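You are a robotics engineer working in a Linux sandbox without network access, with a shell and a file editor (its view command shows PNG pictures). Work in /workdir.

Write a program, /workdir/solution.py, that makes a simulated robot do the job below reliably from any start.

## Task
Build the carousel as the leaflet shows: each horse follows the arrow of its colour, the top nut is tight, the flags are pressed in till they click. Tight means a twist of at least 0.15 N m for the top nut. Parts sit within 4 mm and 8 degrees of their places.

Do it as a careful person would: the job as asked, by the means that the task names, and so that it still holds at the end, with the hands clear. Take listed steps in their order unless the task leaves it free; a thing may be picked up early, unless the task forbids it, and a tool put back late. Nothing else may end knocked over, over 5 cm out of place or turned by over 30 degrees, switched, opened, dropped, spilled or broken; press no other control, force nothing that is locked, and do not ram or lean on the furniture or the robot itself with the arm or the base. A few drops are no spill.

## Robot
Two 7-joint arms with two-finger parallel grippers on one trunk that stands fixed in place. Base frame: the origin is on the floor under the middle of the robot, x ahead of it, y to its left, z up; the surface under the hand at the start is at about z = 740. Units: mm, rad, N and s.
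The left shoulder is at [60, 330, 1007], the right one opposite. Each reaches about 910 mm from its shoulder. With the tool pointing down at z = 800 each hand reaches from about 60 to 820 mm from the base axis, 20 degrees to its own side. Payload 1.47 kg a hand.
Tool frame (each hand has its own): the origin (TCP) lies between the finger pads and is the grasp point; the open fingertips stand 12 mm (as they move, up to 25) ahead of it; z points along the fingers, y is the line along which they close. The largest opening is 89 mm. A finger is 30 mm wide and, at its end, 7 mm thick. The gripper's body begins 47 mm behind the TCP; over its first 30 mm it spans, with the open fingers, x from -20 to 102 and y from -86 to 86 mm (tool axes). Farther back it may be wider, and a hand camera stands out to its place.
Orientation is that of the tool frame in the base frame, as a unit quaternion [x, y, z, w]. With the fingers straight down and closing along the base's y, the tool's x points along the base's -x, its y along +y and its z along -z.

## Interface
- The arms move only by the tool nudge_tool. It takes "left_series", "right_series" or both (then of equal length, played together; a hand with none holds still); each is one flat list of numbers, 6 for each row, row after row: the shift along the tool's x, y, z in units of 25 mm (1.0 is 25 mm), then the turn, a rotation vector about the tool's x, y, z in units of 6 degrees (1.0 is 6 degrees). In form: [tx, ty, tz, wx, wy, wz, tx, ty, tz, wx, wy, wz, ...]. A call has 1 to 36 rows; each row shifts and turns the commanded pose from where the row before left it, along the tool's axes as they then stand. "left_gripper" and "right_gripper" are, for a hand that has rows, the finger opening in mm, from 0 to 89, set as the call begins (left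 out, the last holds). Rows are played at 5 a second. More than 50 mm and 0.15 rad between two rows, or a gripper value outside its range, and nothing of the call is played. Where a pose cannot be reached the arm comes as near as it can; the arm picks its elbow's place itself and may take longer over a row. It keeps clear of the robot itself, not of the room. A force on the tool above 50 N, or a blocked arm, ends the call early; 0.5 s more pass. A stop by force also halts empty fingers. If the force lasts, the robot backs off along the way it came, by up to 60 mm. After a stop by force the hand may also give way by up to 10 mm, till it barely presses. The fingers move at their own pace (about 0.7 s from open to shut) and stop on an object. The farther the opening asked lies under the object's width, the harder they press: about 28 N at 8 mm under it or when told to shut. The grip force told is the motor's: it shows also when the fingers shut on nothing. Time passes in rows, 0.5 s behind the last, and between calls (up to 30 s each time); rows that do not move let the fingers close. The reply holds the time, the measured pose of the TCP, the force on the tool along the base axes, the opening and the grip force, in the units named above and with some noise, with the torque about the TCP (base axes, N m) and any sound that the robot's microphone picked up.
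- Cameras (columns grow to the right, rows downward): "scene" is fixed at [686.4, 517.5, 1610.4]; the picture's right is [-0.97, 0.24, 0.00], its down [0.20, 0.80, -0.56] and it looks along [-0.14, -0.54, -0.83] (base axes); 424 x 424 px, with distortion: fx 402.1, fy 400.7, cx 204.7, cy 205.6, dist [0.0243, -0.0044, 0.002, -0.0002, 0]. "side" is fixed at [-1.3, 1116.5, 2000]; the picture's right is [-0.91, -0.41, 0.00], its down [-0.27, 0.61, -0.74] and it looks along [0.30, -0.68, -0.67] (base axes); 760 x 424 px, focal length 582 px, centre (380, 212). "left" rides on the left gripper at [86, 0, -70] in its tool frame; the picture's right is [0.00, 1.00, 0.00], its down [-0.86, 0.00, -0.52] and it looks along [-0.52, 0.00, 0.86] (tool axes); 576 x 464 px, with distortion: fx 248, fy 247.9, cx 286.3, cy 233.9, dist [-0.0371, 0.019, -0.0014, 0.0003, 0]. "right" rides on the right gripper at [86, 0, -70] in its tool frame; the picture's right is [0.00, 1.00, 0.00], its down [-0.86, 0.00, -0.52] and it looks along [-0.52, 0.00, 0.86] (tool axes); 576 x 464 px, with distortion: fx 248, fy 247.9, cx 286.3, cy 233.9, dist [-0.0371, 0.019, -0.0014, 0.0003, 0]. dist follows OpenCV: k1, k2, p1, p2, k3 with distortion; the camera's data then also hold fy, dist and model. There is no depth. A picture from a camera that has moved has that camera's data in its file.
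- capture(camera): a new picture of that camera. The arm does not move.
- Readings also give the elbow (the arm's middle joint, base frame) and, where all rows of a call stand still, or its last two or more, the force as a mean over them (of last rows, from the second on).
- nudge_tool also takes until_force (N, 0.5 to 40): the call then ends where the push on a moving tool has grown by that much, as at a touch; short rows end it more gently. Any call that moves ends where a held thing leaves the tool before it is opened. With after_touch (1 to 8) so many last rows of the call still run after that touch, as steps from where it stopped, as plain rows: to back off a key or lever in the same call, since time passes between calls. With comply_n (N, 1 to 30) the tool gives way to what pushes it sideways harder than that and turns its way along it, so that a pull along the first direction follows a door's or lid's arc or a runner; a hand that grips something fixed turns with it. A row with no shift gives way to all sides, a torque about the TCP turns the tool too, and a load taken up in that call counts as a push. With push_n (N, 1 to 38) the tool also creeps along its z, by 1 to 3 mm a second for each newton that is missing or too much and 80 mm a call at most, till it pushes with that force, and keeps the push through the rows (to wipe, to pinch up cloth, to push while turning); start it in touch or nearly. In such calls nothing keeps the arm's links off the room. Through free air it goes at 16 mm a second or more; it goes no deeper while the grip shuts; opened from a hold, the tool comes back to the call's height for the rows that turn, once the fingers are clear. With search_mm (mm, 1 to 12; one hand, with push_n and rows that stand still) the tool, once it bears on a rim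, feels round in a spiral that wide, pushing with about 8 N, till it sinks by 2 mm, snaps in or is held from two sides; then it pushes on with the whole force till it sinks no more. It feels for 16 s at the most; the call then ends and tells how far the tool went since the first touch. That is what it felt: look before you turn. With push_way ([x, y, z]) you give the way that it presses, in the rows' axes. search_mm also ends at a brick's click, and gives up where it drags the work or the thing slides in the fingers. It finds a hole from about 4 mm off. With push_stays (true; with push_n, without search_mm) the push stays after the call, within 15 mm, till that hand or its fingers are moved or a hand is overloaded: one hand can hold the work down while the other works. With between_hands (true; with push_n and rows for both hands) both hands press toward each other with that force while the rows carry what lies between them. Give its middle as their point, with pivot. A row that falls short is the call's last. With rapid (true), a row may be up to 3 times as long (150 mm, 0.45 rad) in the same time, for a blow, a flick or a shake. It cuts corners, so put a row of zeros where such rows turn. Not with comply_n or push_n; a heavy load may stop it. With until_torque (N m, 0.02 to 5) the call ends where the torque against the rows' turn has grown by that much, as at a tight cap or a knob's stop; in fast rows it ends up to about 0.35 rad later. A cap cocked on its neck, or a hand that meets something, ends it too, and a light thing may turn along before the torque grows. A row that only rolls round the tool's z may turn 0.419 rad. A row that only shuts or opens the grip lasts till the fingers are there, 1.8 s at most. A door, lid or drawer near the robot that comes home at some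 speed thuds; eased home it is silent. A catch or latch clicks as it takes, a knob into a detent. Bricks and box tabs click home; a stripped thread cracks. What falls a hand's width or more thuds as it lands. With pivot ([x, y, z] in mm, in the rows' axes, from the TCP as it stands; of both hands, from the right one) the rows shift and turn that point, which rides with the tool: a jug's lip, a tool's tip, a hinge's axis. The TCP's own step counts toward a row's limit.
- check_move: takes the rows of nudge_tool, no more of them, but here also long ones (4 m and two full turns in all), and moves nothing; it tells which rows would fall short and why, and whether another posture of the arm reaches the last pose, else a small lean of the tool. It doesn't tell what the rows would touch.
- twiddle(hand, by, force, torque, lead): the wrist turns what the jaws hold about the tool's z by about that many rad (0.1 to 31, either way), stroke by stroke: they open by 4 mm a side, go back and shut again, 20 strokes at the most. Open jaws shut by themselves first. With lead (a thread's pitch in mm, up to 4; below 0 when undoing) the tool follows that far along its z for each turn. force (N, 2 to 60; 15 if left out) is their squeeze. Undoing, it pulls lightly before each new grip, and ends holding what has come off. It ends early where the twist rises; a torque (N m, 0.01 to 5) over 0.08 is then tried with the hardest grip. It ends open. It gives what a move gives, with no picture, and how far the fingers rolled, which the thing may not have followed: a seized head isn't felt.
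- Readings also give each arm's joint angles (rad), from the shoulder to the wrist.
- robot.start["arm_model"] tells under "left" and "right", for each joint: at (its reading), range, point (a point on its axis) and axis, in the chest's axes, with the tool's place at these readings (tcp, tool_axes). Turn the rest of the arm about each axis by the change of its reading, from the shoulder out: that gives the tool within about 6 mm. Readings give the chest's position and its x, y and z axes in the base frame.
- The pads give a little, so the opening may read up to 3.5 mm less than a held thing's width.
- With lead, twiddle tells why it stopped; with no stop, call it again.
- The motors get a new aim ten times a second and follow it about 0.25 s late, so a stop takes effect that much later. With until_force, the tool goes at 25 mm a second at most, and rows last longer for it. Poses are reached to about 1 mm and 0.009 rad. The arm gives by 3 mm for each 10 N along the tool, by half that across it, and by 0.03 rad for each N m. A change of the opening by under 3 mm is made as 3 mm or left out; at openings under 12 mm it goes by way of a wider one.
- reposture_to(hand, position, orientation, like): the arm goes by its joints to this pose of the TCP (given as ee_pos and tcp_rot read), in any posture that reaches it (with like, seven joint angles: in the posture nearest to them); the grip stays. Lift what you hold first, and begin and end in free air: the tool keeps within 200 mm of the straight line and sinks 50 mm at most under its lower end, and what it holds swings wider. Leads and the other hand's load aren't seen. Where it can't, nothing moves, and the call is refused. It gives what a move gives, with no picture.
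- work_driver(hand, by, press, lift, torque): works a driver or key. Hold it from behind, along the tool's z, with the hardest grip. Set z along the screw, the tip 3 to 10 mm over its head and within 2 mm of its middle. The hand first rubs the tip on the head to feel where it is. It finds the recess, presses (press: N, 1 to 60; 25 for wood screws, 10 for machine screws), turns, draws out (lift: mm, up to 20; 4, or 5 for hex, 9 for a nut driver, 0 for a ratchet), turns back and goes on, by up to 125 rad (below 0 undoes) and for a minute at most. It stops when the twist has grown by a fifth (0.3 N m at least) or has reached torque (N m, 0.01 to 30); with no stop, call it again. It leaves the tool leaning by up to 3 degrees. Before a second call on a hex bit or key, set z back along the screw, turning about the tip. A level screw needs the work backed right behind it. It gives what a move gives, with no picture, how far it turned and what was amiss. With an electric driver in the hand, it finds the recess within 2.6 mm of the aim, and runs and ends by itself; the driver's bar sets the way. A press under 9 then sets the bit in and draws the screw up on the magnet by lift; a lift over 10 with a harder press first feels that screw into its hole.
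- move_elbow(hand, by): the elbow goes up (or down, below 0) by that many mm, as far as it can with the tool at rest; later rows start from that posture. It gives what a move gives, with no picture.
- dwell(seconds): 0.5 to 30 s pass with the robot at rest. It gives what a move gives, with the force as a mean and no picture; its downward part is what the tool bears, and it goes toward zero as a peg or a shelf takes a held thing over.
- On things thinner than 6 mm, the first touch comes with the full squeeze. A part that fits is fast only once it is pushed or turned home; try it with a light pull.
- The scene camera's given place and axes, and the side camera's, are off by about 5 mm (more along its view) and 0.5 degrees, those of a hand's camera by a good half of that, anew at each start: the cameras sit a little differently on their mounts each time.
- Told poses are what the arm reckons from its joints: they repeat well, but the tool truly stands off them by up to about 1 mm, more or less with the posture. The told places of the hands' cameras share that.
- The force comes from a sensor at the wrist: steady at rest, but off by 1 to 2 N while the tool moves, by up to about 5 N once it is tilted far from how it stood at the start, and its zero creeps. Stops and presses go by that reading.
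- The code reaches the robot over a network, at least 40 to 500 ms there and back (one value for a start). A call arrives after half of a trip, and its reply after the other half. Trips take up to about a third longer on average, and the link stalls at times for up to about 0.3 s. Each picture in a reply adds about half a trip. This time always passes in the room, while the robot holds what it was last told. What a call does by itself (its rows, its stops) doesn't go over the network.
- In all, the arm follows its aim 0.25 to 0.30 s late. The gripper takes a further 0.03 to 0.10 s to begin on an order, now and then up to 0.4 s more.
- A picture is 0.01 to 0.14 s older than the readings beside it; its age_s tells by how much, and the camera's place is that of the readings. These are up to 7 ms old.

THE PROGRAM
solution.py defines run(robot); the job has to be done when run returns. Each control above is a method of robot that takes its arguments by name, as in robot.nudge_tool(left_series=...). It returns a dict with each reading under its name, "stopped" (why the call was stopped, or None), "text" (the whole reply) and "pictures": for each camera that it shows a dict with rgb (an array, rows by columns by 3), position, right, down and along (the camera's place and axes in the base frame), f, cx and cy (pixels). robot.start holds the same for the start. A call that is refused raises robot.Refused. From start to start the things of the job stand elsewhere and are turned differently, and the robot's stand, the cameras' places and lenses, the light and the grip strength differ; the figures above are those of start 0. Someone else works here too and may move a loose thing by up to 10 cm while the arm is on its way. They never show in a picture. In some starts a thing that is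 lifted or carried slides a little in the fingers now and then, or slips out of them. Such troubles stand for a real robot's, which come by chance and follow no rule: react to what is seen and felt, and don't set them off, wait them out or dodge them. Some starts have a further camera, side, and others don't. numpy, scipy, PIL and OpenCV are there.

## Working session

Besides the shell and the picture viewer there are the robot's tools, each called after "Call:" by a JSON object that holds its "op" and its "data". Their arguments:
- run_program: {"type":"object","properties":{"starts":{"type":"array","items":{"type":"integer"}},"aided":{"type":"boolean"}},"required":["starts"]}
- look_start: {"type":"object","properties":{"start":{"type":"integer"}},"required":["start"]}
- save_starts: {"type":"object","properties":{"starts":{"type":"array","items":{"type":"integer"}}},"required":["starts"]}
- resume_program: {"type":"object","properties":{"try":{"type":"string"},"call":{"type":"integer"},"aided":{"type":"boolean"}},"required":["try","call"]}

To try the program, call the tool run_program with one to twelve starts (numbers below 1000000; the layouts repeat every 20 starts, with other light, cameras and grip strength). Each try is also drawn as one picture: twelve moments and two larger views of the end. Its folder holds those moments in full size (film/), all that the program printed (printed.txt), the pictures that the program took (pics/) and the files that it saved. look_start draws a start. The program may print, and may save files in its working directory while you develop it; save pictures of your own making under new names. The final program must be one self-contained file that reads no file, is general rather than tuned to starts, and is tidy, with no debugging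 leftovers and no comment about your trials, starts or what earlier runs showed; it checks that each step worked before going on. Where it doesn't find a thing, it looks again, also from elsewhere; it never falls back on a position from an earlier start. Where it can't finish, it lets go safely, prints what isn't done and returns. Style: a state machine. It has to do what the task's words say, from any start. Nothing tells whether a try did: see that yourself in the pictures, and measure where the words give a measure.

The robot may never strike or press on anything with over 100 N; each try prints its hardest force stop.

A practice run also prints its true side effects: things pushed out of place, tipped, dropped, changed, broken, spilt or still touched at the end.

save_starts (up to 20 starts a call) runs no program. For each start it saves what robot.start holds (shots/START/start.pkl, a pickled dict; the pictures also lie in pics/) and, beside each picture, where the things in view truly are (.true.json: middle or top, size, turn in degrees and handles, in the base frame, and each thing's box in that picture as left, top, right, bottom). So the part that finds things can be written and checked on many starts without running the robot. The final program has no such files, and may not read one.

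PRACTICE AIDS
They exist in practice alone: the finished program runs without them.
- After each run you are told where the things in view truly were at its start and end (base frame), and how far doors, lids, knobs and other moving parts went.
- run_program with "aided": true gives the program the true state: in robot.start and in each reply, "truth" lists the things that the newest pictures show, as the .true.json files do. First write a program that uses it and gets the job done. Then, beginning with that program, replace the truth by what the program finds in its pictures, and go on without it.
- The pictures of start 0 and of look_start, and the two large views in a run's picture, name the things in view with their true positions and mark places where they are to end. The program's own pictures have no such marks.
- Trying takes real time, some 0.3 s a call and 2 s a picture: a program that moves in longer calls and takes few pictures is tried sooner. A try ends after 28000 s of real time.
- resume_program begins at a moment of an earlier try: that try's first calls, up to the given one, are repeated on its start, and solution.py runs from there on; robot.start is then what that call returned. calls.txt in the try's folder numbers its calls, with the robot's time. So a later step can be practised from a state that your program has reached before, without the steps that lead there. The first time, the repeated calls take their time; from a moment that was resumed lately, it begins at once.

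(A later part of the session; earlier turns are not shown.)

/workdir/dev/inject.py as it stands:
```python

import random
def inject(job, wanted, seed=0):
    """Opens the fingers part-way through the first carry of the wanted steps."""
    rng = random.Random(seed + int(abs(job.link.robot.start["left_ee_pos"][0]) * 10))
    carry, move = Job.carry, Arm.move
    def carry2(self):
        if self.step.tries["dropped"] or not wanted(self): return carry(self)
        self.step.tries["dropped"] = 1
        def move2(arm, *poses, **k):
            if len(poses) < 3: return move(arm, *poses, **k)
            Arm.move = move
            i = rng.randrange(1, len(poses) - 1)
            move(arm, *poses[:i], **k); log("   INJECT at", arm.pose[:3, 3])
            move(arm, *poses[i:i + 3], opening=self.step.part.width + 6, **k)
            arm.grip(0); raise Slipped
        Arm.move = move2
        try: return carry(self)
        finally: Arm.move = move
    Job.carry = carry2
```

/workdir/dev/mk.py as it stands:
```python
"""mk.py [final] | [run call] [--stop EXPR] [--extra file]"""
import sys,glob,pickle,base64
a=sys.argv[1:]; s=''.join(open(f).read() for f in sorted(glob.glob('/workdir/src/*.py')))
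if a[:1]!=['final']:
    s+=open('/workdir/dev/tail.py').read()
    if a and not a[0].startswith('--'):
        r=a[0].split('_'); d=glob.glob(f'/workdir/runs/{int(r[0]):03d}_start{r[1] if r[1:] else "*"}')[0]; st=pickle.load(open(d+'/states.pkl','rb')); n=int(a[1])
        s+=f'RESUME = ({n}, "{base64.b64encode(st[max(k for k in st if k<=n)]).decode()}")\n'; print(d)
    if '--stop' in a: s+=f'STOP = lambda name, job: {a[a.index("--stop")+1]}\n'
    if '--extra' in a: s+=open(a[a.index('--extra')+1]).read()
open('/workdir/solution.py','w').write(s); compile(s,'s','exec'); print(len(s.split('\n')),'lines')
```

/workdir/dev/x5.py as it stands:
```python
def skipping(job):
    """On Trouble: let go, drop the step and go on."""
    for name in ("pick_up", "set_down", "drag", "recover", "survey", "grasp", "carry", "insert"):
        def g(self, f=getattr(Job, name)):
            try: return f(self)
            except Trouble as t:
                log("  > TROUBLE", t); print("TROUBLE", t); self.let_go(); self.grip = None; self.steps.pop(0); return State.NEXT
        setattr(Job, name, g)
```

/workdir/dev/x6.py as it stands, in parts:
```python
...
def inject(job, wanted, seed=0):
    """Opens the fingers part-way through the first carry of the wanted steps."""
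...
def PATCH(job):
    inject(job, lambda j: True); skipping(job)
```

```bash
cd /workdir; cat src/a_vision2.py; cat dev/rl.py dev/lg.py dev/sm.py dev/ed.py; cat dev/x7.py
```

```text
# ---------------------------------------------------------------- finding a part that has fallen

UNSEEN = 0.35


def disk(size):
    return cv2.getStructuringElement(cv2.MORPH_ELLIPSE, (int(size) | 1,) * 2)


def standing_out(image, size):
    """What is left of a map without its areas wider than size."""
    return image - cv2.morphologyEx(cv2.blur(image, (3, 3)), cv2.MORPH_OPEN, disk(size))


class Hull:
    """Finds a part in any attitude, by how much of its colours it explains in several views.

    Poses are handled in swarms: their turns, and the places of the part's middle."""

    def __init__(self, part, known):
        self.part, self.known, self.sights = part, known, []
        self.random = np.random.default_rng(0)
        self.middle = np.concatenate([points for _, points in part.solid]).mean(0)
        self.samples = [self.random.permutation(points) - self.middle for _, points in part.solid]

    def add(self, view, place):
        """Takes in a view of a place, but for what the fingers and the known parts may hide in it."""
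        hidden = view.maps["dark"]
        for other, pose in self.known:
            for colour, points in other.solid:
                mask = np.zeros_like(hidden)
                columns, rows = np.clip(view.project(apply(pose, points)), 0, np.array(mask.shape[::-1]) - 1).T
                mask[rows.astype(int), columns.astype(int)] = 1
                hidden = np.maximum(hidden, cv2.dilate(mask, disk(7)) * cv2.dilate(view.maps[colour], disk(5)))
        scale, images = view.focal[0] / np.linalg.norm(view.eye - place), []
        for colour, _ in self.part.solid:
            image = view.maps[colour]
            if colour == "stripe":
                image = image * cv2.dilate(cv2.erode(view.maps["red"], disk(3)), disk(0.6 * self.part.radius * scale + 6))
            elif colour == "gold" and self.part.slender:
                image = ramp(standing_out(view.maps["warmth"], 15 * scale), 0.03, 0.2)
            elif self.part.slender:
                image = standing_out(image, 36 * scale)
            images.append(((image - UNSEEN) * (1 - hidden)).astype(np.float32))
        self.sights.append((view, images))

    def shown(self, turns, middles, blur, count):
        """For each colour and view: the view, the pixels of that many points and their evidence."""
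        for group, samples in enumerate(self.samples):
            points = middles[:, None] + samples[:count] @ turns.as_matrix().transpose(0, 2, 1)
            for view, images in self.sights:
                pixels = view.project(points)
                values = view.sample(cv2.GaussianBlur(images[group], (0, 0), blur), pixels)
                yield view, pixels, np.where(points[..., 2] > TABLE - 2, values, -UNSEEN)

    def share(self, turns, middles, blur, count=50):
        """For each pose: how well the views show its points in their colours, from 0 to 1."""
        means = [values.mean(1) + UNSEEN for _, _, values in self.shown(turns, middles, blur, count)]
        means = np.reshape(means, (len(self.samples), len(self.sights), -1)).mean(1)
        return np.prod(np.maximum(means, 1e-3), axis=0) ** (1 / len(means))

    def area(self, turns, middles, blur):
        """For each pose: the evidence summed over its silhouettes, each small cell of them counted once."""
        total = np.zeros(len(middles))
        for view, pixels, values in self.shown(turns, middles, blur, 400):
            sizes = view.focal[0] * self.part.grain / ((middles - view.eye) @ view.camera[:3, 2])
            cells = ((pixels - pixels[:, :1]) / sizes[:, None, None] + 0.5) // 1 % 48 @ [1, 48]
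            cells = cells.astype(int) + 48 * 48 * np.arange(len(middles))[:, None]
            total += np.sum(values / np.bincount(cells.ravel())[cells], axis=1)
        return total

    def anneal(self, rate, turns, middles, steps, brood):
        """Lets the best poses breed, in ever smaller steps. Gives the best rating and the last parents."""
        swing = np.r_[[2.4 / max(self.part.height, 2 * self.part.radius)] * 2, 0.16]
        for step in steps:
            parents = self.random.integers(len(middles), size=brood)
            sizes = step * self.random.uniform(0.1, 1, (brood, 1))
            turns = turns[parents] * Rotation.from_rotvec(self.random.normal(size=(brood, 3)) * sizes * swing)
            middles = middles[parents] + self.random.normal(size=(brood, 3)) * sizes
            values = rate(turns, middles, 0.3 + 0.3 * step)
            best = np.argsort(-values)[:brood // 25]
            turns, middles = turns[best], middles[best]
        return values.max(), turns, middles

    def best(self, guesses):
        """The best pose about these (turn, middle), whatever their roll, after its share."""
        rolls = Rotation.from_rotvec(np.linspace(0, 2 * np.pi, 25)[:, None] * UP)
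        found = []
        for turn, middle in guesses:
            middles = np.tile(middle, (len(rolls), 1))
            kept = np.argsort(-self.area(turn * rolls, middles, 1.2))[:8]
            found.append(self.anneal(self.area, (turn * rolls)[kept], middles[kept], (3, 2.5, 2, 1.5, 1), 200))
        _, turns, middles = max(found, key=lambda item: item[0] * (item[1][0].apply(UP)[2] > -0.75))
        _, turns, middles = self.anneal(self.area, turns, middles, np.geomspace(1.5, 0.4, 6), 200)
        pose = frame(middles.mean(0))
        pose[:3, :3] = turns[0].as_matrix()
        return float(self.share(turns, middles, 0.5, 400).mean()), pose @ frame(-self.middle)

    def refine(self, pose, either_end=False):
        turn, middle = Rotation.from_matrix(pose[:3, :3]), apply(pose, self.middle)
        flips = (0, 180) if either_end else (0,)
        return self.best([(turn * Rotation.from_euler("x", flip, degrees=True), middle) for flip in flips])

    def find(self, place, shoulders):
        """The best pose within some 200 mm of a place and within an arm's length, after its share."""
        cells = block((-200, 200), (-200, 200), (0, 140), 4) + np.r_[place[:2], TABLE + 2]
        cells = cells[np.min([np.hypot(*(cells - shoulder).T[:2]) for shoulder in shoulders], axis=0) < 725]
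        odds = np.mean([view.sample(images[0], view.project(cells)) for view, images in self.sights], axis=0)
        odds = np.maximum(odds + 0.2, 1e-3).astype(float) ** 5
        odds *= np.exp(-np.sum((cells - place)[:, :2] ** 2, axis=1) / 130 ** 2)
        angles = self.random.uniform((0, -25, 0), (360, 125, 360), (40000, 3))
        turns = Rotation.from_euler("ZYZ", np.maximum(angles, 0), degrees=True)
        inner = self.random.choice(self.samples[0], len(turns))
        middles = self.random.choice(cells, len(turns), p=odds / odds.sum()) - turns.apply(inner)
        values, axes, found = self.share(turns, middles, 2.0, 25), turns.apply(UP), []
        for _ in range(14):
            lead = np.argmax(values)
            alike = (np.linalg.norm(middles - middles[lead], axis=1) < 30) & (axes @ axes[lead] > 0.7)
            best = np.argsort(-values * alike)[:12]
            found.append(self.anneal(self.share, turns[best], middles[best], (5, 3.5, 2.5), 500))
            values[alike] = 0
        found.sort(key=lambda item: -item[0])
        return self.best([(turns[0], middles[0]) for _, turns, middles in found[:5]])


def trued(part, pose):
    """The pose set upright or level, where the views cannot tell it from that."""
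    middle, axis = apply(pose, part.points.mean(0)), pose[:3, 2]
    for rest in (UP, polar(1, bearing(axis))):
        if axis @ rest > np.cos(np.arctan2(5, max(part.height / 2, part.radius))):
            return frame(middle) @ turned(np.degrees(np.cross(axis, rest))) @ frame(-middle) @ pose
    return pose


def lowest(part, pose):
    return min(apply(pose, part.points)[:, 2].min() - 0.3, pose[2, 3])


def standing(pose):
    return pose[2, 2] > np.cos(np.radians(1))
"""rl.py RUN [from to]: the recoveries"""
import sys,re,glob
r=sys.argv[1].split('_'); a,b=(int(sys.argv[2]),int(sys.argv[3])) if sys.argv[2:] else (0,99999)
for d in sorted(glob.glob(f'/workdir/runs/{int(r[0]):03d}_start{r[1] if r[1:] else "*"}')):
    print('#####',d.split('/')[-1]); n=0; on=False
    for l in open(d+'/log.txt'):
        m=re.match(r'== (\w+) after #(\d+) (.*) (\d+)$',l)
        if m:
            n=int(m.group(2)); st=m.group(1)
            if st=='NEXT': 
                if on and a<=n<=b: print(' DONE')
                on=False
            elif st=='RECOVER' and not on:
                on=True
                if a<=n<=b: print(f'\n* {m.group(3)}',end='')
            if on and a<=n<=b: print(('\n  ' if st in('RECOVER','PICK_UP','SET_DOWN','DRAG') else ' ')+f'{st[:4]}#{n}',end='')
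        elif l.startswith('  >') and a<=n<=b and (not l.startswith('  > find') or float(l.split()[2])<0.55 or '-f' in sys.argv):
            print(' |',re.sub(r'\.(?=[ \]])','',re.sub(r' +',' ',l[3:].strip())).replace('.0,',',').replace('.0]',']').replace('[ ','['),end='')
        elif 'REFUSED' in l and a<=n<=b: print(' |',l.strip()[:120],end='')
    print()
"""lg.py RUN_START from to : compact log between two call numbers"""
import sys,re,glob
r=sys.argv[1].split('_'); d=glob.glob(f'/workdir/runs/{int(r[0]):03d}_start{r[1] if r[1:] else "*"}')[0]
a,b=int(sys.argv[2]),int(sys.argv[3]); n=0
for l in open(d+'/log.txt'):
    m=re.match(r'#(\d+)',l)
    if m: n=int(m.group(1))
    if a<=n<=b:
        l=l.rstrip().replace(' q7',' q').replace("'","").replace('_gripper','').replace('nudg ','').replace(', ',',')
        l=re.sub(r' +',' ',l); l=re.sub(r'STOP the force on the tool changed by as much as was asked; the c','TOUCH',l); l=re.sub(r' l\[ ?-?0\. +-?0\. ?\]','',l)
        l=re.sub(r' q -?[\d.]+','',l) if '-q' not in sys.argv else l
        print(l[:int(sys.argv[4]) if len(sys.argv)>4 and sys.argv[4].isdigit() else 260])
"""sm.py RUN : per part: inserts, searches, slides seen, weakest check"""
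import sys,re,glob
for d in sorted(glob.glob(f'/workdir/runs/{int(sys.argv[1]):03d}_*'),key=lambda d:int(d.split('start')[1])):
    rows={}; st=None
    for l in open(d+'/log.txt'):
        m=re.match(r'== (\w+) after #(\d+) (.*) (\d+)$',l)
        if m:
            st=m.group(1); r=rows.setdefault(int(m.group(4)),dict(name=m.group(3),at=m.group(2),n={},s=0,z=[],c=[]))
            r['n'][st]=r['n'].get(st,0)+1
        if st is None: continue
        if 'search_mm' in l and r['name']!='flag': r['s']+=1
        m=re.search(r'measure_grip .* grip \[(.*?)\] sw \[(.*?)\]',l)
        if m: r['z'].append(float(m.group(1).split()[2]))
        m=re.search(r'climb .*? ([\d.]+) \[',l)
        if m and st=='CHECK': r['c'].append(float(m.group(1)))
    out=[]
    for k,r in rows.items():
        if not r['name'].strip(): continue
        hold=dict(column=100,disc=34.5,roof=54.5,nut=28,horse=99,flag=46)[r['name'].split()[-1]]
        f=[f"{s[:3]}{n}" for s,n in r['n'].items() if n>1 and s!='NEXT']+([f"srch{r['s']}"] if r['s'] else [])+([f"z{[round(z-hold) for z in r['z']]}"] if any(abs(z-hold)>2.5 for z in r['z']) else [])+([f"chk{r['c']}"] if r['c'] and (min(r['c'])<0.5 or len(r['c'])>1) else [])
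        if f: out.append(f"{r['name'].split()[-1]}{k}#{r['at']} "+' '.join(f))
    print(d.split('/')[-1],' | '.join(out))
def sub(f,a,b):
    s=open(f).read(); assert s.count(a)==1,(f,a,s.count(a)); open(f,'w').write(s.replace(a,b))
def between(f,a,b,new):
    s=open(f).read(); assert s.count(a)==1,(f,a,s.count(a)); i=s.index(a); j=s.index(b,i+1) if b else len(s); open(f,'w').write(s[:i]+new+s[j:])
A,A2,B,C=('/workdir/src/'+f for f in ('a_vision.py','a_vision2.py','b_arm.py','c_job.py'))
def PATCH(job):
    move = Arm.move
    def move2(arm, *a, **k):
        r = move(arm, *a, **k)
        if _STATE[0] == "SET_DOWN":
            arm.look()
            for t in job.link.readings["truth"]:
                if t["name"] == "white horse": log("   TT", t)
        return r
    Arm.move = move2
```

```bash
cd /workdir; cat dev/inject.py dev/x5.py > /dev/null; sed -n '/^import random/,/setattr(Job, name, g)/p' dev/x6.py | head -30 > /tmp/chk; cat dev/x6.py | tail -3
python3 - <<'E'
s=open('/workdir/dev/x6.py').read()
i=s.index('def PATCH')
open('/workdir/dev/x8.py','w').write(s[:i]+'def PATCH(job):\n    inject(job, lambda j: 4 <= len(j.steps) <= 9); skipping(job)\n')
E
python3 dev/mk.py --extra dev/x8.py
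```

```text
        setattr(Job, name, g)
def PATCH(job):
    inject(job, lambda j: True); skipping(job)
1955 lines
```

Call:
{"op": "run_program", "data": {"starts": [2,3], "aided": true}}

```text
start 2: the program ran to its end; ended at 1743 s after 773 calls; force stops 0; side effects: none; picture: runs/024_start2/film.png
truly, at the start (base frame, mm): striped column middle [578.0, -305.0, 793.0], turned -90.0 degrees; pink horse middle [483.0, 335.0, 800.0], turned -90.0 degrees; white horse middle [568.0, 255.0, 800.0], turned -90.0 degrees; teal horse middle [483.0, 255.0, 800.0], turned -90.0 degrees; pink horse middle [483.0, 175.0, 800.0], turned -90.0 degrees; white horse middle [568.0, 335.0, 800.0], turned -90.0 degrees; teal horse middle [568.0, 175.0, 800.0], turned -90.0 degrees; canopy disc middle [663.0, -185.0, 772.0], turned -90.0 degrees; striped roof middle [503.0, -165.0, 770.0], turned -90.0 degrees; top nut middle [488.0, -290.0, 766.0], turned 90.0 degrees; flag peg middle [658.0, 343.0, 774.0], turned -90.0 degrees; flag peg middle [658.0, 301.0, 774.0], turned -90.0 degrees; flag peg middle [658.0, 259.0, 774.0], turned -90.0 degrees; flag peg middle [658.0, 217.0, 774.0], turned -90.0 degrees; flag peg middle [658.0, 175.0, 774.0], turned -90.0 degrees; flag peg middle [658.0, 133.0, 774.0], turned -90.0 degrees
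truly, at the end (base frame, mm): striped column middle [598.0, 20.0, 812.0], turned -96.0 degrees; pink horse middle [546.0, 25.0, 804.0], turned -96.0 degrees; white horse middle [567.0, -24.0, 804.0], turned -36.0 degrees; teal horse middle [577.0, 68.0, 804.0], turned -156.0 degrees; pink horse middle [651.0, 13.0, 804.0], turned 84.0 degrees; white horse middle [630.0, 62.0, 804.0], turned 144.0 degrees; teal horse middle [620.0, -29.0, 804.0], turned 24.0 degrees; canopy disc middle [599.0, 20.0, 867.0], turned 82.0 degrees; striped roof middle [599.0, 20.0, 885.0], turned -98.0 degrees; top nut middle [598.0, 19.0, 923.0], turned -87.0 degrees; flag peg middle [534.0, 21.0, 879.0], turned -100.0 degrees; flag peg middle [574.0, 72.0, 879.0], turned -94.0 degrees; flag peg middle [638.0, 63.0, 879.0], turned -93.0 degrees; flag peg middle [627.0, 110.0, 762.0], turned 125.0 degrees; flag peg middle [643.0, -8.0, 869.0], turned -82.0 degrees; flag peg middle [547.0, -83.0, 753.0], turned -18.0 degrees
TROUBLE there is no room to set the flag down
TROUBLE there is no room to set the flag down
TROUBLE there is no room to set the flag down
The carousel is built.
calls 773 real 2967 sim 1742.9

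start 3: the program ran to its end; ended at 3485 s after 1457 calls; force stops 0; side effects: none; picture: runs/024_start3/film.png
truly, at the start (base frame, mm): striped column middle [578.0, -305.0, 793.0], turned -90.0 degrees; pink horse middle [483.0, 335.0, 800.0], turned -90.0 degrees; white horse middle [568.0, 255.0, 800.0], turned -90.0 degrees; teal horse middle [483.0, 255.0, 800.0], turned -90.0 degrees; pink horse middle [483.0, 175.0, 800.0], turned -90.0 degrees; white horse middle [568.0, 335.0, 800.0], turned -90.0 degrees; teal horse middle [568.0, 175.0, 800.0], turned -90.0 degrees; canopy disc middle [663.0, -185.0, 772.0], turned -90.0 degrees; striped roof middle [503.0, -165.0, 770.0], turned -90.0 degrees; top nut middle [488.0, -290.0, 766.0], turned 90.0 degrees; flag peg middle [658.0, 343.0, 774.0], turned -90.0 degrees; flag peg middle [658.0, 301.0, 774.0], turned -90.0 degrees; flag peg middle [658.0, 259.0, 774.0], turned -90.0 degrees; flag peg middle [658.0, 217.0, 774.0], turned -90.0 degrees; flag peg middle [658.0, 175.0, 774.0], turned -90.0 degrees; flag peg middle [658.0, 133.0, 774.0], turned -90.0 degrees
truly, at the end (base frame, mm): striped column middle [601.0, 22.0, 812.0], turned -99.0 degrees; pink horse middle [549.0, 33.0, 804.0], turned -101.0 degrees; white horse middle [567.0, -17.0, 804.0], turned -41.0 degrees; teal horse middle [584.0, 73.0, 804.0], turned -160.0 degrees; pink horse middle [654.0, 13.0, 804.0], turned 79.0 degrees; white horse middle [636.0, 63.0, 804.0], turned 139.0 degrees; teal horse middle [619.0, -28.0, 804.0], turned 19.0 degrees; canopy disc middle [602.0, 23.0, 867.0], turned -101.0 degrees; striped roof middle [602.0, 23.0, 885.0], turned -101.0 degrees; top nut middle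 [601.0, 23.0, 923.0], turned -88.0 degrees; flag peg middle [538.0, 28.0, 879.0], turned -97.0 degrees; flag peg middle [580.0, 76.0, 879.0], turned -97.0 degrees; flag peg middle [643.0, 64.0, 879.0], turned -97.0 degrees; flag peg middle [703.0, 56.0, 753.0], turned -27.0 degrees; flag peg middle [660.0, 76.0, 753.0], turned -121.0 degrees; flag peg middle [591.0, 132.0, 753.0], turned 123.0 degrees
TROUBLE cannot get back the flag
TROUBLE cannot get back the flag
TROUBLE cannot get back the flag
The carousel is built.
calls 1457 real 5691 sim 3484.7
```

```bash
cd /workdir; python3 dev/rl.py 24_2
```

```text
##### 024_start2

* canopy disc
  RECO#195 | refine 0.94 [645 -151 757] ax7@79 y106 TRUE [646, -149, 771] tilt 8 err [-1 -0 -3] 5s | settled [645 -151 757] ax7@79 y106 0s
  PICK#213 | plan_pinch right [646 -147 792] tilt7@79 cam-101 m29 op40 erects True grip [0 0 36] 4s | travel True [646 -147 902] tilt7@79 cam-101 0s
  SET_#219 | travel True [661 -185 907] tilt0@-91 cam89 0s
  RECO#227 | refine 0.93 [661 -186 757] ax2@-106 y-128 TRUE [662, -186, 772] tilt 0 err [-1 -0 -4] 5s | settled [661 -186 761] ax0@-106 y-128 0s APPR#246 GRAS#249 CARR#254 AIM#257 INSE#259 RELE#263 CHEC#265 DONE

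* roof
  RECO#279 | refine 0.71 [524 -139 748] ax2@112 y-172 TRUE [524, -140, 770] tilt 0 err [-0 2 -1] 7s | settled [524 -139 748] ax0@112 y-172 0s APPR#297 GRAS#300 CARR#305 AIM#308 INSE#310 RELE#314 CHEC#316 DONE

* top nut
  RECO#329 | refine 0.91 [535 -178 748] ax3@86 y-149 TRUE [536, -178, 766] tilt 0 err [-1 1 -1] 3s | settled [535 -177 748] ax0@86 y-149 0s APPR#347 GRAS#350 CARR#355 AIM#358 INSE#360 TIGH#364 RELE#424 CHEC#426 DONE

* flag
  RECO#441 | refine 0.63 [530 42 866] ax80@-43 y-125 TRUE [544, 22, 869] tilt 80 err [-1 0 -4] 3s | settled [529 42 869] ax90@-43 y-133 0s
  PICK#461 | plan_pinch right [534 38 892] tilt45@137 cam137 m5 op26 erects False grip [21 0 13] 2s | travel True [370 400 1000] tilt0@-180 cam90 0s | travel True [534 38 1002] tilt45@137 cam137 1s
  SET_#467 | TROUBLE there is no room to set the flag down | travel True [534 38 952] tilt45@137 cam137 0s DONE

* flag
  RECO#488 | refine 0.66 [530 40 864] ax74@-43 y-119 TRUE [543, 21, 869] tilt 80 err [0 -0 -3] 2s | settled [530 40 866] ax74@-43 y-119 0s
  PICK#508 | plan_pinch right [538 33 895] tilt31@137 cam-43 m6 op26 erects False grip [-25 0 19] 2s | travel True [370 400 1000] tilt0@-180 cam90 0s | travel True [538 33 1005] tilt31@137 cam-43 0s
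  SET_#514 | travel True [554 -139 889] tilt15@126 cam-54 0s
  RECO#522 | refine 0.74 [548 -121 750] ax82@-60 y-141 TRUE [555, -144, 753] tilt 90 err [0 1 -5] 3s | settled [548 -121 754] ax90@-60 y-150 0s
  PICK#541 | plan_pinch right [564 -149 775] tilt60@-60 cam120 m23 op26 erects True grip [-2 -0 38] 2s | travel True [564 -149 885] tilt60@-60 cam120 0s
  SET_#548 | travel True [543 -126 891] tilt30@-50 cam-50 0s
  RECO#556 | refine 0.62 [531 -105 757] ax104@84 y3 TRUE [540, -83, 753] tilt 90 err [-1 0 3] 3s | settled [531 -105 761] ax104@84 y3 0s
  PICK#575 | plan_pinch right [532 -93 777] tilt16@-96 cam-96 m7 op26 erects False grip [16 0 12] 1s | travel True [532 -93 887] tilt16@-96 cam-96 0s
  SET_#582 | TROUBLE there is no room to set the flag down | travel True [532 -93 837] tilt16@-96 cam-96 0s DONE

* flag
  RECO#603 | refine 0.61 [531 -105 753] ax89@83 y-7 TRUE [540, -82, 753] tilt 90 err [-1 -2 -4] 2s | settled [531 -105 754] ax90@83 y-7 0s
  PICK#622 | plan_pinch right [534 -82 777] tilt15@-97 cam-97 m7 op26 erects False grip [28 0 16] 1s | travel True [534 -82 887] tilt15@-97 cam-97 0s
  SET_#629 | travel True [556 -143 888] tilt15@126 cam126 0s
  RECO#637 | refine 0.74 [543 -123 750] ax81@-57 y-138 TRUE [551, -146, 753] tilt 90 err [1 1 -5] 2s | settled [543 -123 754] ax90@-57 y-147 0s
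  PICK#656 | plan_pinch right [561 -150 775] tilt60@-57 cam123 m23 op26 erects True grip [-2 0 38] 2s | travel True [561 -150 885] tilt60@-57 cam123 0s
  SET_#663 | travel True [543 -126 891] tilt30@-50 cam-50 0s
  RECO#671 | refine 0.60 [532 -102 757] ax105@72 y-12 TRUE [546, -83, 753] tilt 90 err [-1 0 1] 2s | settled [532 -102 753] ax105@72 y-12 0s
  PICK#690 | plan_pinch right [537 -88 768] tilt15@-108 cam-108 m9 op26 erects False grip [18 0 11] 2s | travel True [537 -88 878] tilt15@-108 cam-108 0s
  SET_#697 | TROUBLE there is no room to set the flag down | travel True [537 -88 828] tilt15@-108 cam-108 0s DONE
```

```bash
cd /workdir; python3 dev/rl.py 24_3 | cut -c1-330
```

```text
##### 024_start3

* canopy disc
  RECO#196 | refine 0.95 [603 -98 782] ax25@-78 y22 TRUE [604, -103, 793] tilt 27 err [0 1 -1] 5s | settled [603 -98 781] ax25@-78 y22 0s
  PICK#214 | plan_pinch right [607 -114 814] tilt10@-78 cam102 m29 op40 erects True grip [11 0 35] 3s | travel True [607 -114 924] tilt10@-78 cam102 0s
  SET_#221 | travel True [662 -186 910] tilt15@89 cam89 0s
  RECO#229 | refine 0.93 [662 -184 759] ax1@98 y-76 TRUE [662, -185, 772] tilt 0 err [-0 1 -2] 6s | settled [662 -184 763] ax0@98 y-76 0s APPR#248 GRAS#251 CARR#256 AIM#259 INSE#261 RELE#263 CHEC#265 DONE

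* roof
  RECO#279 | refine 0.70 [546 -112 751] ax2@106 y-77 TRUE [546, -111, 770] tilt 0 err [0 -1 2] 7s | settled [546 -112 751] ax0@106 y-77 0s APPR#297 GRAS#300 CARR#305 AIM#308 INSE#310 RELE#312 CHEC#314 DONE

* top nut
  RECO#327 | refine 0.90 [530 -184 749] ax8@-102 y174 TRUE [529, -186, 766] tilt 0 err [0 -1 -0] 3s | settled [529 -186 750] ax0@-102 y174 0s APPR#345 GRAS#348 CARR#354 AIM#357 INSE#359 TIGH#362 RELE#423 CHEC#425 DONE

* flag
  RECO#440 | find 0.51 [619 129 753] ax81@-163 y120 TRUE [594, 128, 753] tilt 90 err [2 -2 -2] 6s | refine 0.49 [619 129 752] ax80@-163 y120 TRUE [594, 128, 753] tilt 90 err [1 -2 -3] 3s | refine 0.57 [618 130 753] ax80@-163 y142 TRUE [594, 128, 753] tilt 90 err [2 -3 -3] 3s | settled [619 130 756] ax90@-163 y107 0s
  PICK#476 | plan_pinch NONE 1s
  DRAG#476 | travel True [602 124 899] tilt25@90 cam-90 0s
  RECO#482 | refine 0.58 [617 134 752] ax79@-159 y126 TRUE [593, 131, 753] tilt 90 err [1 -1 -2] 2s | settled [617 134 756] ax90@-159 y111 0s
  PICK#501 | plan_pinch NONE 1s
  DRAG#501 | travel True [602 126 899] tilt25@90 cam-90 0s
  RECO#507 | refine 0.57 [617 134 751] ax79@-159 y125 TRUE [593, 131, 753] tilt 90 err [1 -1 -2] 3s | settled [617 134 756] ax90@-159 y111 0s
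  PICK#526 | plan_pinch NONE 1s
  DRAG#526 | travel True [601 127 899] tilt25@90 cam-90 0s
  RECO#532 | refine 0.57 [617 134 751] ax78@-158 y126 TRUE [593, 131, 753] tilt 90 err [1 -1 -3] 3s | settled [617 135 756] ax90@-158 y112 0s
  PICK#551 | plan_pinch NONE 1s
  DRAG#551 | travel True [601 127 899] tilt25@90 cam-90 0s
  RECO#557 | refine 0.58 [617 135 752] ax80@-157 y128 TRUE [593, 131, 753] tilt 90 err [1 -2 -3] 2s | settled [617 135 756] ax90@-157 y113 0s
  PICK#576 | plan_pinch NONE 1s
  DRAG#576 | travel True [601 127 899] tilt25@90 cam-90 0s
  RECO#582 | refine 0.56 [617 134 752] ax78@-159 y130 TRUE [593, 131, 753] tilt 90 err [1 -2 -3] 3s | settled [617 134 756] ax90@-159 y111 0s
  PICK#601 | plan_pinch NONE 1s
  DRAG#601 | travel True [601 127 899] tilt25@90 cam-90 0s
  RECO#607 | refine 0.58 [617 135 752] ax80@-157 y128 TRUE [593, 131, 753] tilt 90 err [1 -1 -3] 3s | settled [617 135 756] ax90@-157 y113 0s
  PICK#626 | plan_pinch NONE 1s
  DRAG#626 | travel True [601 127 899] tilt25@90 cam-90 0s
  RECO#632 | refine 0.56 [616 135 750] ax75@-157 y130 TRUE [593, 131, 753] tilt 90 err [0 -1 -2] 2s | settled [616 135 754] ax75@-157 y130 0s
  PICK#651 | plan_pinch NONE 1s
  DRAG#651 | travel True [601 127 902] tilt25@90 cam-90 0s
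  RECO#657 | refine 0.56 [617 135 750] ax75@-156 y129 TRUE [593, 131, 753] tilt 90 err [0 -1 -2] 3s | settled [617 135 754] ax75@-156 y129 0s
  PICK#676 | plan_pinch NONE 1s
  DRAG#676 | travel True [602 127 902] tilt25@90 cam-90 0s
  RECO#682 | refine 0.59 [616 135 752] ax80@-157 y128 TRUE [593, 131, 753] tilt 90 err [1 -2 -3] 3s | settled [617 135 756] ax90@-157 y113 0s
  PICK#701 | plan_pinch NONE 1s
  DRAG#701 | travel True [601 127 899] tilt25@90 cam-90 0s
  RECO#707 | refine 0.58 [617 135 752] ax80@-157 y128 TRUE [593, 131, 753] tilt 90 err [1 -2 -3] 3s | settled [617 135 756] ax90@-157 y113 0s
  PICK#726 | plan_pinch NONE 1s
  DRAG#726 | travel True [601 127 899] tilt25@90 cam-90 0s
  RECO#732 | refine 0.57 [617 135 752] ax80@-157 y127 TRUE [593, 131, 753] tilt 90 err [1 -1 -3] 3s | settled [617 135 756] ax90@-157 y113 0s
  PICK#751 | plan_pinch NONE 1s
  DRAG#751 | travel True [601 127 899] tilt25@90 cam-90 0s
  RECO#757 | TROUBLE cannot get back the flag DONE

* flag
  RECO#773 | refine 0.55 [616 135 760] ax107@-153 y130 TRUE [593, 131, 753] tilt 90 err [0 -1 4] 3s | settled [616 135 760] ax107@-153 y130 0s
  PICK#791 | plan_pinch NONE 1s
  DRAG#791 | travel True [603 127 899] tilt25@90 cam-90 0s
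  RECO#797 | refine 0.57 [617 135 752] ax80@-157 y127 TRUE [593, 131, 753] tilt 90 err [1 -2 -3] 3s | settled [617 135 756] ax90@-157 y113 0s
  PICK#816 | plan_pinch NONE 1s
  DRAG#816 | travel True [601 126 899] tilt25@90 cam-90 0s
  RECO#822 | refine 0.56 [617 135 752] ax80@-157 y128 TRUE [593, 131, 753] tilt 90 err [1 -2 -3] 2s | settled [617 135 756] ax90@-157 y113 0s
  PICK#841 | plan_pinch NONE 1s
  DRAG#841 | travel True [601 127 899] tilt25@90 cam-90 0s
  RECO#847 | refine 0.57 [616 135 752] ax81@-157 y128 TRUE [593, 131, 753] tilt 90 err [1 -2 -3] 3s | settled [617 135 756] ax90@-157 y113 0s
  PICK#866 | plan_pinch NONE 1s
  DRAG#866 | travel True [601 127 899] tilt25@90 cam-90 0s
  RECO#872 | refine 0.57 [616 135 753] ax80@-157 y127 TRUE [593, 131, 753] tilt 90 err [0 -2 -2] 3s | settled [616 135 756] ax90@-157 y113 0s
  PICK#891 | plan_pinch NONE 1s
  DRAG#891 | travel True [601 127 899] tilt25@90 cam-90 0s
  RECO#897 | refine 0.57 [616 135 752] ax80@-157 y128 TRUE [593, 131, 753] tilt 90 err [1 -2 -3] 3s | settled [617 135 756] ax90@-157 y113 0s
  PICK#916 | plan_pinch NONE 1s
  DRAG#916 | travel True [601 127 899] tilt25@90 cam-90 0s
  RECO#922 | refine 0.56 [617 135 752] ax80@-157 y128 TRUE [593, 131, 753] tilt 90 err [1 -2 -3] 2s | settled [617 135 756] ax90@-157 y113 0s
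  PICK#941 | plan_pinch NONE 1s
  DRAG#941 | travel True [601 126 899] tilt25@90 cam-90 0s
  RECO#947 | refine 0.57 [616 135 753] ax80@-157 y128 TRUE [593, 131, 753] tilt 90 err [0 -2 -2] 3s | settled [616 135 756] ax90@-157 y113 0s
  PICK#966 | plan_pinch NONE 1s
  DRAG#966 | travel True [601 126 899] tilt25@90 cam-90 0s
  RECO#972 | refine 0.57 [616 135 752] ax80@-157 y128 TRUE [593, 131, 753] tilt 90 err [1 -2 -3] 3s | settled [617 135 756] ax90@-157 y113 0s
  PICK#991 | plan_pinch NONE 1s
  DRAG#991 | travel True [601 127 899] tilt25@90 cam-90 0s
  RECO#997 | refine 0.59 [615 138 752] ax79@-151 y136 TRUE [592, 132, 753] tilt 90 err [1 -2 -2] 3s | settled [615 138 756] ax90@-151 y119 0s
  PICK#1016 | plan_pinch NONE 1s
  DRAG#1016 | travel True [600 128 899] tilt25@90 cam-90 0s
  RECO#1022 | refine 0.58 [615 138 752] ax79@-151 y136 TRUE [591, 132, 753] tilt 90 err [2 -2 -3] 3s | settled [615 138 756] ax90@-151 y120 0s
  PICK#1041 | plan_pinch NONE 1s
  DRAG#1041 | travel True [600 128 899] tilt25@90 cam-90 0s
  RECO#1047 | refine 0.58 [615 138 751] ax79@-150 y136 TRUE [591, 132, 753] tilt 90 err [2 -2 -3] 3s | settled [615 139 756] ax90@-150 y120 0s
  PICK#1066 | plan_pinch NONE 1s
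  DRAG#1066 | travel True [600 128 899] tilt25@90 cam-90 0s
  RECO#1072 | TROUBLE cannot get back the flag DONE

* flag
  RECO#1088 | refine 0.55 [614 138 759] ax105@-149 y136 TRUE [591, 132, 753] tilt 90 err [1 -1 5] 3s | settled [614 138 759] ax105@-149 y136 0s
  PICK#1106 | plan_pinch NONE 2s
  DRAG#1106 | travel True [601 129 898] tilt25@90 cam-90 0s
  RECO#1112 | refine 0.58 [614 138 752] ax79@-151 y136 TRUE [591, 132, 753] tilt 90 err [1 -2 -2] 3s | settled [615 138 756] ax90@-151 y119 0s
  PICK#1131 | plan_pinch NONE 1s
  DRAG#1131 | travel True [600 128 899] tilt25@90 cam-90 0s
  RECO#1137 | refine 0.59 [614 139 759] ax104@-147 y134 TRUE [591, 132, 753] tilt 90 err [1 -1 5] 3s | settled [614 139 763] ax104@-147 y134 0s
  PICK#1156 | plan_pinch NONE 2s
  DRAG#1156 | travel True [601 129 903] tilt25@90 cam-90 0s
  RECO#1162 | refine 0.57 [615 138 751] ax79@-151 y137 TRUE [591, 132, 753] tilt 90 err [2 -2 -3] 3s | settled [615 138 756] ax90@-151 y119 0s
  PICK#1181 | plan_pinch NONE 1s
  DRAG#1181 | travel True [600 128 899] tilt25@90 cam-90 0s
  RECO#1187 | refine 0.59 [615 138 752] ax79@-151 y136 TRUE [591, 132, 753] tilt 90 err [2 -2 -2] 3s | settled [615 138 756] ax90@-151 y119 0s
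  PICK#1206 | plan_pinch NONE 1s
  DRAG#1206 | travel True [600 128 899] tilt25@90 cam-90 0s
  RECO#1212 | refine 0.59 [614 138 757] ax100@-149 y131 TRUE [591, 132, 753] tilt 90 err [1 -1 5] 3s | settled [614 138 756] ax90@-149 y121 0s
  PICK#1231 | plan_pinch NONE 1s
  DRAG#1231 | travel True [600 128 899] tilt25@90 cam-90 0s
  RECO#1237 | refine 0.59 [615 138 752] ax79@-151 y136 TRUE [591, 132, 753] tilt 90 err [2 -2 -3] 3s | settled [615 138 756] ax90@-151 y120 0s
  PICK#1256 | plan_pinch NONE 1s
  DRAG#1256 | travel True [600 128 899] tilt25@90 cam-90 1s
  RECO#1262 | refine 0.58 [615 139 752] ax81@-150 y130 TRUE [591, 132, 753] tilt 90 err [1 -1 -3] 3s | settled [615 139 756] ax90@-150 y120 0s
  PICK#1281 | plan_pinch NONE 1s
  DRAG#1281 | travel True [600 128 899] tilt25@90 cam-90 0s
  RECO#1287 | refine 0.58 [615 138 752] ax79@-151 y136 TRUE [591, 132, 753] tilt 90 err [1 -2 -2] 3s | settled [615 138 756] ax90@-151 y119 0s
  PICK#1306 | plan_pinch NONE 1s
  DRAG#1306 | travel True [600 128 899] tilt25@90 cam-90 1s
  RECO#1312 | refine 0.59 [615 138 752] ax80@-151 y134 TRUE [591, 132, 753] tilt 90 err [2 -2 -3] 3s | settled [615 138 756] ax90@-151 y119 0s
  PICK#1331 | plan_pinch NONE 1s
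  DRAG#1331 | travel True [600 128 899] tilt25@90 cam-90 0s
  RECO#1337 | refine 0.60 [614 138 752] ax79@-151 y136 TRUE [591, 132, 753] tilt 90 err [1 -2 -3] 3s | settled [615 138 756] ax90@-151 y119 0s
  PICK#1356 | plan_pinch NONE 1s
  DRAG#1356 | travel True [600 128 899] tilt25@90 cam-90 0s
  RECO#1362 | refine 0.58 [615 138 752] ax80@-150 y134 TRUE [591, 132, 753] tilt 90 err [2 -2 -2] 3s | settled [615 139 756] ax90@-150 y120 0s
  PICK#1381 | plan_pinch NONE 1s
  DRAG#1381 | travel True [600 128 899] tilt25@90 cam-90 0s
  RECO#1387 | TROUBLE cannot get back the flag DONE
```

```bash
cd /workdir; python3 dev/lg.py 24_3 476 482 330| grep -v "MOVED\| T "; python3 dev/lg.py 24_3 501 507 330| grep -v "MOVED\| T "; ls runs/024_start3/pics | sed -n '135,150p'; cat dev/ov.py dev/crop.py dev/p1.py
```

```text
#476 PIC left
 > refine 0.57 [618. 130. 753.] ax80@-163 y142 TRUE [594.0,128.0,753.0] tilt 90 err [ 2. -3. -3.] 3s
 > settled [619. 130. 756.] ax90@-163 y107 0s
== PICK_UP after #476 flag 6
 > plan_pinch NONE 1s
== DRAG after #476 flag 6
#477 1011.1 repo l n0 [602.9,125.0,998.6] b-90.2 [-0.1 24.4] F [-0.2,-0.1,0.0] Mz 0.02 op 88.8
#478 1012.4 l n3 {left: 0.0} [603.2,125.3,898.9] b-90.0 [-0. 24.4] F [0.1,-0.2,0.9] Mz 0.02 op 0.0
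 > travel True [602. 124. 899.] tilt25@90 cam-90 0s
#479 1016.8 l n12 {until_force: 3.5} [602.7,124.9,803.1] b-90.0 [ 0.1 24.3] F [0.3,0.1,0.2] Mz 0.0 op 0.0
#480 1019.3 l n18 {until_force: 2.5} [603.3,124.5,789.3] b-90.0 [ 0.1 24.3] F [-0.2,0.1,0.6] Mz 0.01 op 0.0 TOUCH
#481 1023.9 l n20 {push_n: 3,until_force: 12} [544.0,124.3,777.9] b-90.2 [-0.1 24.4] F [2.4,0.3,4.3] Mz 0.0 op 0.0
#482 1026.2 l n8 [542.9,124.1,885.3] b-90.0 [-0. 24.4] F [-0.1,-0.1,0.2] Mz 0.01 op 0.0
== RECOVER after #482 flag 6
#501 PIC left
 > refine 0.58 [617. 134. 752.] ax79@-159 y126 TRUE [593.0,131.0,753.0] tilt 90 err [ 1. -1. -2.] 2s
 > settled [617. 134. 756.] ax90@-159 y111 0s
== PICK_UP after #501 flag 6
 > plan_pinch NONE 1s
== DRAG after #501 flag 6
#502 1071.5 repo l n0 [602.3,128.1,998.2] b-89.9 [-0.1 24.3] F [-0.2,0.1,0.3] Mz 0.02 op 88.8
#503 1072.7 l n3 {left: 0.0} [602.7,127.7,898.3] b-90.1 [-0.1 24.3] F [0.0,0.1,0.5] Mz 0.0 op 0.0
 > travel True [602. 126. 899.] tilt25@90 cam-90 0s
#504 1077.2 l n12 {until_force: 3.5} [601.8,126.5,802.5] b-90.2 [-0. 24.3] F [-0.1,0.2,0.3] Mz 0.02 op 0.0
#505 1079.7 l n18 {until_force: 2.5} [602.1,126.5,789.3] b-90.1 [ 0. 24.2] F [0.1,0.2,0.7] Mz 0.02 op 0.0 TOUCH
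#506 1084.3 l n20 {push_n: 3,until_force: 12} [542.8,116.0,777.7] b-90.1 [-0.1 24.2] F [1.4,0.4,2.6] Mz 0.01 op 0.0
#507 1086.6 l n8 [542.0,116.3,886.4] b-90.1 [-0.1 24.2] F [-0.1,0.1,0.0] Mz 0.01 op 0.0
== RECOVER after #507 flag 6
1107_left.json
1107_left.png
1118_left.json
1118_left.png
1120_left.json
1120_left.png
1122_left.json
1122_left.png
1124_left.json
1124_left.png
1127_left.json
1127_left.png
1129_left.json
1129_left.png
1131_left.json
1131_left.png
"""ov.py run[_start] calls... [-b box] [-c cols] [-p part] [-m margin] : overlays of the last fits per picture"""
exec(open('/workdir/dev/vt.py').read())
a=sys.argv[1:]
def opt(k,d):
    if k in a: i=a.index(k); v=a[i+1]; del a[i:i+2]; return v
    return d
box=int(opt('-b',400)); cols=int(opt('-c',4)); only=opt('-p',''); pad=int(opt('-m',20))
ims=[]
for n in map(int,a[1:]):
    v,last=runview(a[0],n); last={k:p for k,p in last.items() if only in k}
    im=show(v,[(PARTS[k].outline,p) for k,p in last.items()],box=box,pad=pad) if last else cv2.resize(v.rgb.astype(np.uint8)[::-1,::-1,::-1],None,fx=box/576,fy=box/576)
    cv2.putText(im,str(n),(3,14),0,.5,(0,255,255)); ims.append(im)
sheet(ims,cols)
"""crop.py x0 y0 x1 y1 scale cols run_start:call ...  (pictures turned upright, pixel box in the raw picture) [-k classes]"""
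exec(open('/workdir/dev/vt.py').read())
a=sys.argv[1:]; K='-k' in a
if K: a.remove('-k')
x0,y0,x1,y1=map(int,a[:4]); s=float(a[4]); ims=[]
for it in a[6:]:
    r,ns=it.split(':')
    for n in ns.split(','):
        v,_=runview(r,int(n))
        for src in ([np.clip(v.rgb*1.15,0,255).astype(np.uint8)[...,::-1]]+([classes(v)[::-1,::-1]] if K else [])):
            im=cv2.resize(src[y0:y1,x0:x1][::-1,::-1],None,fx=s,fy=s,interpolation=cv2.INTER_CUBIC); cv2.putText(im,r+':'+n,(3,14),0,.5,(0,255,255)); ims.append(im)
sheet(ims,int(a[5]))
import sys,time,pickle
src=''.join(open('/workdir/src/'+f).read() for f in ('a_vision.py','a_vision2.py','b_arm.py','c_job.py')); exec(src)
np.set_printoptions(precision=1,suppress=True,linewidth=200)
PARTS={p.name:p for p in (BASE,COLUMN,DISC,ROOF,NUT,FLAG,*HORSES.values())}
class R: start=pickle.load(open('/workdir/shots/0/start.pkl','rb'))
D=pickle.load(open('/workdir/dev/poses.pkl','rb'))
def mkjob(d):
    job=Job(R); part=PARTS[d['part']]; job.base=d['base']
    first=next(e for e in D if e['st']==d['st'])
    homes=[(PARTS[k],p) for k,l in first['loose'].items() for p in l]+[(PARTS[first['part']],first['found'])]
    job.stands=stands(homes)
    steps=leaflet({a:(PAINTS[a//60%3],1) for a in range(0,360,60)})
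    i=next(i for i,s in enumerate(steps) if s.part is part)
    job.done,job.steps=steps[:i],steps[i:]
    job.loose={}
    for p,h in homes:
        if apart(h,d['found'])>8 and p in [s.part for s in job.steps]: job.loose.setdefault(p,[]).append(h)
    job.step.home=d['found']; job.step.arm=job.nearest_arms(d['found'])[0]
    return job,part
def tl(t): return f"tilt {lean_of(t):.0f}@{bearing(-t[:3,2]):.0f}"
if __name__=='__main__':
  for d in D:
    if len(sys.argv)>1 and not any(w in d['part'] for w in sys.argv[1].split(',')): continue
    if len(sys.argv)>2 and f"{d['st']}{d['part'][:2]}" not in sys.argv[2].split(','): continue
    job,part=mkjob(d); t0=time.time()
    pose=job.settled(d['pose']); job.found=pose
    print(d['st'],part.name[:5],f"{d['val']:.2f}",pose[:3,3],f"ax{np.degrees(np.arccos(min(1,pose[2,2]))):.0f}@{bearing(pose[:3,2]):.0f} low{lowest(part,pose):.0f}",end=' ')
    if d['val']<.5: print(); continue
    if job.ready(pose): print('READY'); continue
    p,arm=job.plan_pinch(pose)
    if p is None:
        g=next(job.drags(),None); print('DRAG',g and (g[0][:3,3],tl(g[0]),g[1],g[2].side)); continue
    job.arm=arm; job.erects=p.erects; job.grip=np.linalg.inv(p.tool)@pose
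    print(arm.side[0],'S' if p.erects else '-',tl(p.tool),f"m{p.merit:.0f} op{p.opening}",job.grip[:3,3],f'{time.time()-t0:.0f}s',end=' -> '); t0=time.time()
    t=next(job.lay_downs(),None)
    print('NONE' if t is None else f"{(t@job.grip)[:3,3]} ax{lean_of(t@job.grip):.0f} {tl(t)}",f'{time.time()-t0:.0f}s',flush=True)
```

```bash
cd /workdir; cat dev/vt.py | head -60; ls dev/h1.py; cat dev/h1.py | head -40
```

```text
import sys,json,time,glob,re,os
exec(open('/workdir/src/a_vision.py').read())
np.set_printoptions(precision=2,suppress=True,linewidth=200)
def load(f):
    d=json.load(open(f.replace('.png','.json'))); d['rgb']=cv2.imread(f)[...,::-1].copy(); return d
def V(f,mount=np.zeros(6),cast=None):
    p=load(f); return View(p,np.array(mount),np.zeros(2) if cast is None else cast)
def show(v,items,scale=4,box=None,pad=20):
    allp=np.concatenate([v.project(apply(pose,c)) for o,pose in items for _,c in o(apply(np.linalg.inv(pose),v.eye))])
    x0,y0=np.maximum(allp.min(0)-pad,0).astype(int); x1,y1=np.minimum(allp.max(0)+pad,[576,464]).astype(int)
    if box: 
        scale=box/max(x1-x0,y1-y0)
    im=cv2.resize(np.clip(v.rgb[y0:y1,x0:x1]*1.2,0,255).astype(np.uint8),None,fx=scale,fy=scale,interpolation=cv2.INTER_CUBIC)
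    T=lambda p:tuple(np.round(((p-[x0,y0]+.5)*scale-.5)*8).astype(int))
    for o,pose in items:
        for _,c in o(apply(np.linalg.inv(pose),v.eye)):
            for p in v.project(apply(pose,c)): cv2.circle(im,T(p),8,(0,0,255),-1,cv2.LINE_AA,3)
        for p in matches(v,o,pose,1.5)[1]: cv2.circle(im,T(p),6,(0,255,0),-1,cv2.LINE_AA,3)
    return im[::-1,::-1,::-1].copy()
def sheet(ims,cols,out='/workdir/v/a.png'):
    H=max(i.shape[0] for i in ims);W=max(i.shape[1] for i in ims)
    ims=[cv2.copyMakeBorder(i,0,H-i.shape[0],0,W-i.shape[1],0) for i in ims]
    while len(ims)%cols: ims.append(ims[0]*0)
    cv2.imwrite(out,np.vstack([np.hstack(ims[r:r+cols]) for r in range(0,len(ims),cols)]))
def classes(v):
    C=dict(teal=(0,200,200),mat=(0,90,0),white=(255,255,255),pink=(255,120,200),red=(255,0,0),wood=(110,80,50),gold=(200,140,0),yellow=(55,115,0),dark=(0,0,140))
    return np.clip(sum(v.maps[k][...,None]*np.array(c) for k,c in C.items()),0,255).astype(np.uint8)[::-1,::-1,::-1].copy()
def P(p): return f'{p[:3,3]} yaw {yaw_of(p):.1f} lean {np.degrees(p[:2,2])}'
CAM=np.eye(4); CAM[:3,:3]=np.array([[0,1,0],[-0.8564,0,-0.5163],[-0.5163,0,0.8564]]).T; CAM[:3,3]=[86,0,-70]
def tool(v): return v.told@np.linalg.inv(CAM)
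def rundir(s):
    r=str(s).split('_'); return glob.glob(f'/workdir/runs/{int(r[0]):03d}_start{r[1] if r[1:] else "*"}')[0]
def picfile(d,n):
    caps=[int(l.split()[0][1:]) for l in open(d+'/log.txt') if ' PIC ' in l]
    fs=sorted((f for f in glob.glob(d+'/pics/*.png') if not os.path.basename(f).startswith('000')),key=lambda f:int(os.path.basename(f).split('_')[0]))
    return fs[len(fs)-len(caps)+caps.index(n)]
def runview(s,n):
    import pickle
    d=rundir(s); f=picfile(d,n); side='left' if 'left' in f else 'right'
    txt=open(d+'/log.txt').read(); m=re.search('cast '+side+r' \[(.*?)\]',txt)
    v=V(f,cast=np.array(m.group(1).split(),float) if m else None); last={}
    for k,name,p,cam,sc in pickle.load(open(d+'/fits.pkl','rb')):
        if k==n: last[name]=p; v.camera=cam; v.eye=cam[:3,3]
    return v,last
PARTS={p.name:p for p in (BASE,COLUMN,DISC,ROOF,NUT,FLAG,*HORSES.values())}
dev/h1.py
exec(open('dev/vt.py').read())
import pickle
ims=[]
for k,(tool,d) in enumerate(pickle.load(open('runs/020_start1/hand.pkl','rb'))):
    v=View.__new__(View); v.__dict__.update(d)
    a,z=np.meshgrid(np.arange(-130,130,.6),np.arange(-260,40,.6))
    pts=np.stack([a,0*a,z],-1) if k==0 else np.stack([0*a+(15),a,z],-1)
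    if k and apply(np.linalg.inv(tool),v.eye)[0]<0: pts[...,0]=-15
    px=v.project(apply(tool,pts)).astype(np.float32)
    im=cv2.remap(np.clip((v.rgb/255.)**.7*255,0,255).astype(np.uint8),px,None,cv2.INTER_CUBIC)[...,::-1].copy()
    for g in range(-120,121,20):
        x=int((g+130)/.6); im[:,x]=im[:,x]*.6+np.array([0,0,100]); cv2.putText(im,str(g),(x-12,490),0,.33,(255,0,0))
    for g in range(-240,40,20):
        y=int((g+260)/.6); im[y]=im[y]*.6+np.array([0,0,100]); cv2.putText(im,str(g),(0,y),0,.35,(255,0,0))
    ims.append(im); print(apply(np.linalg.inv(tool),v.eye))
sheet(ims,3)
```

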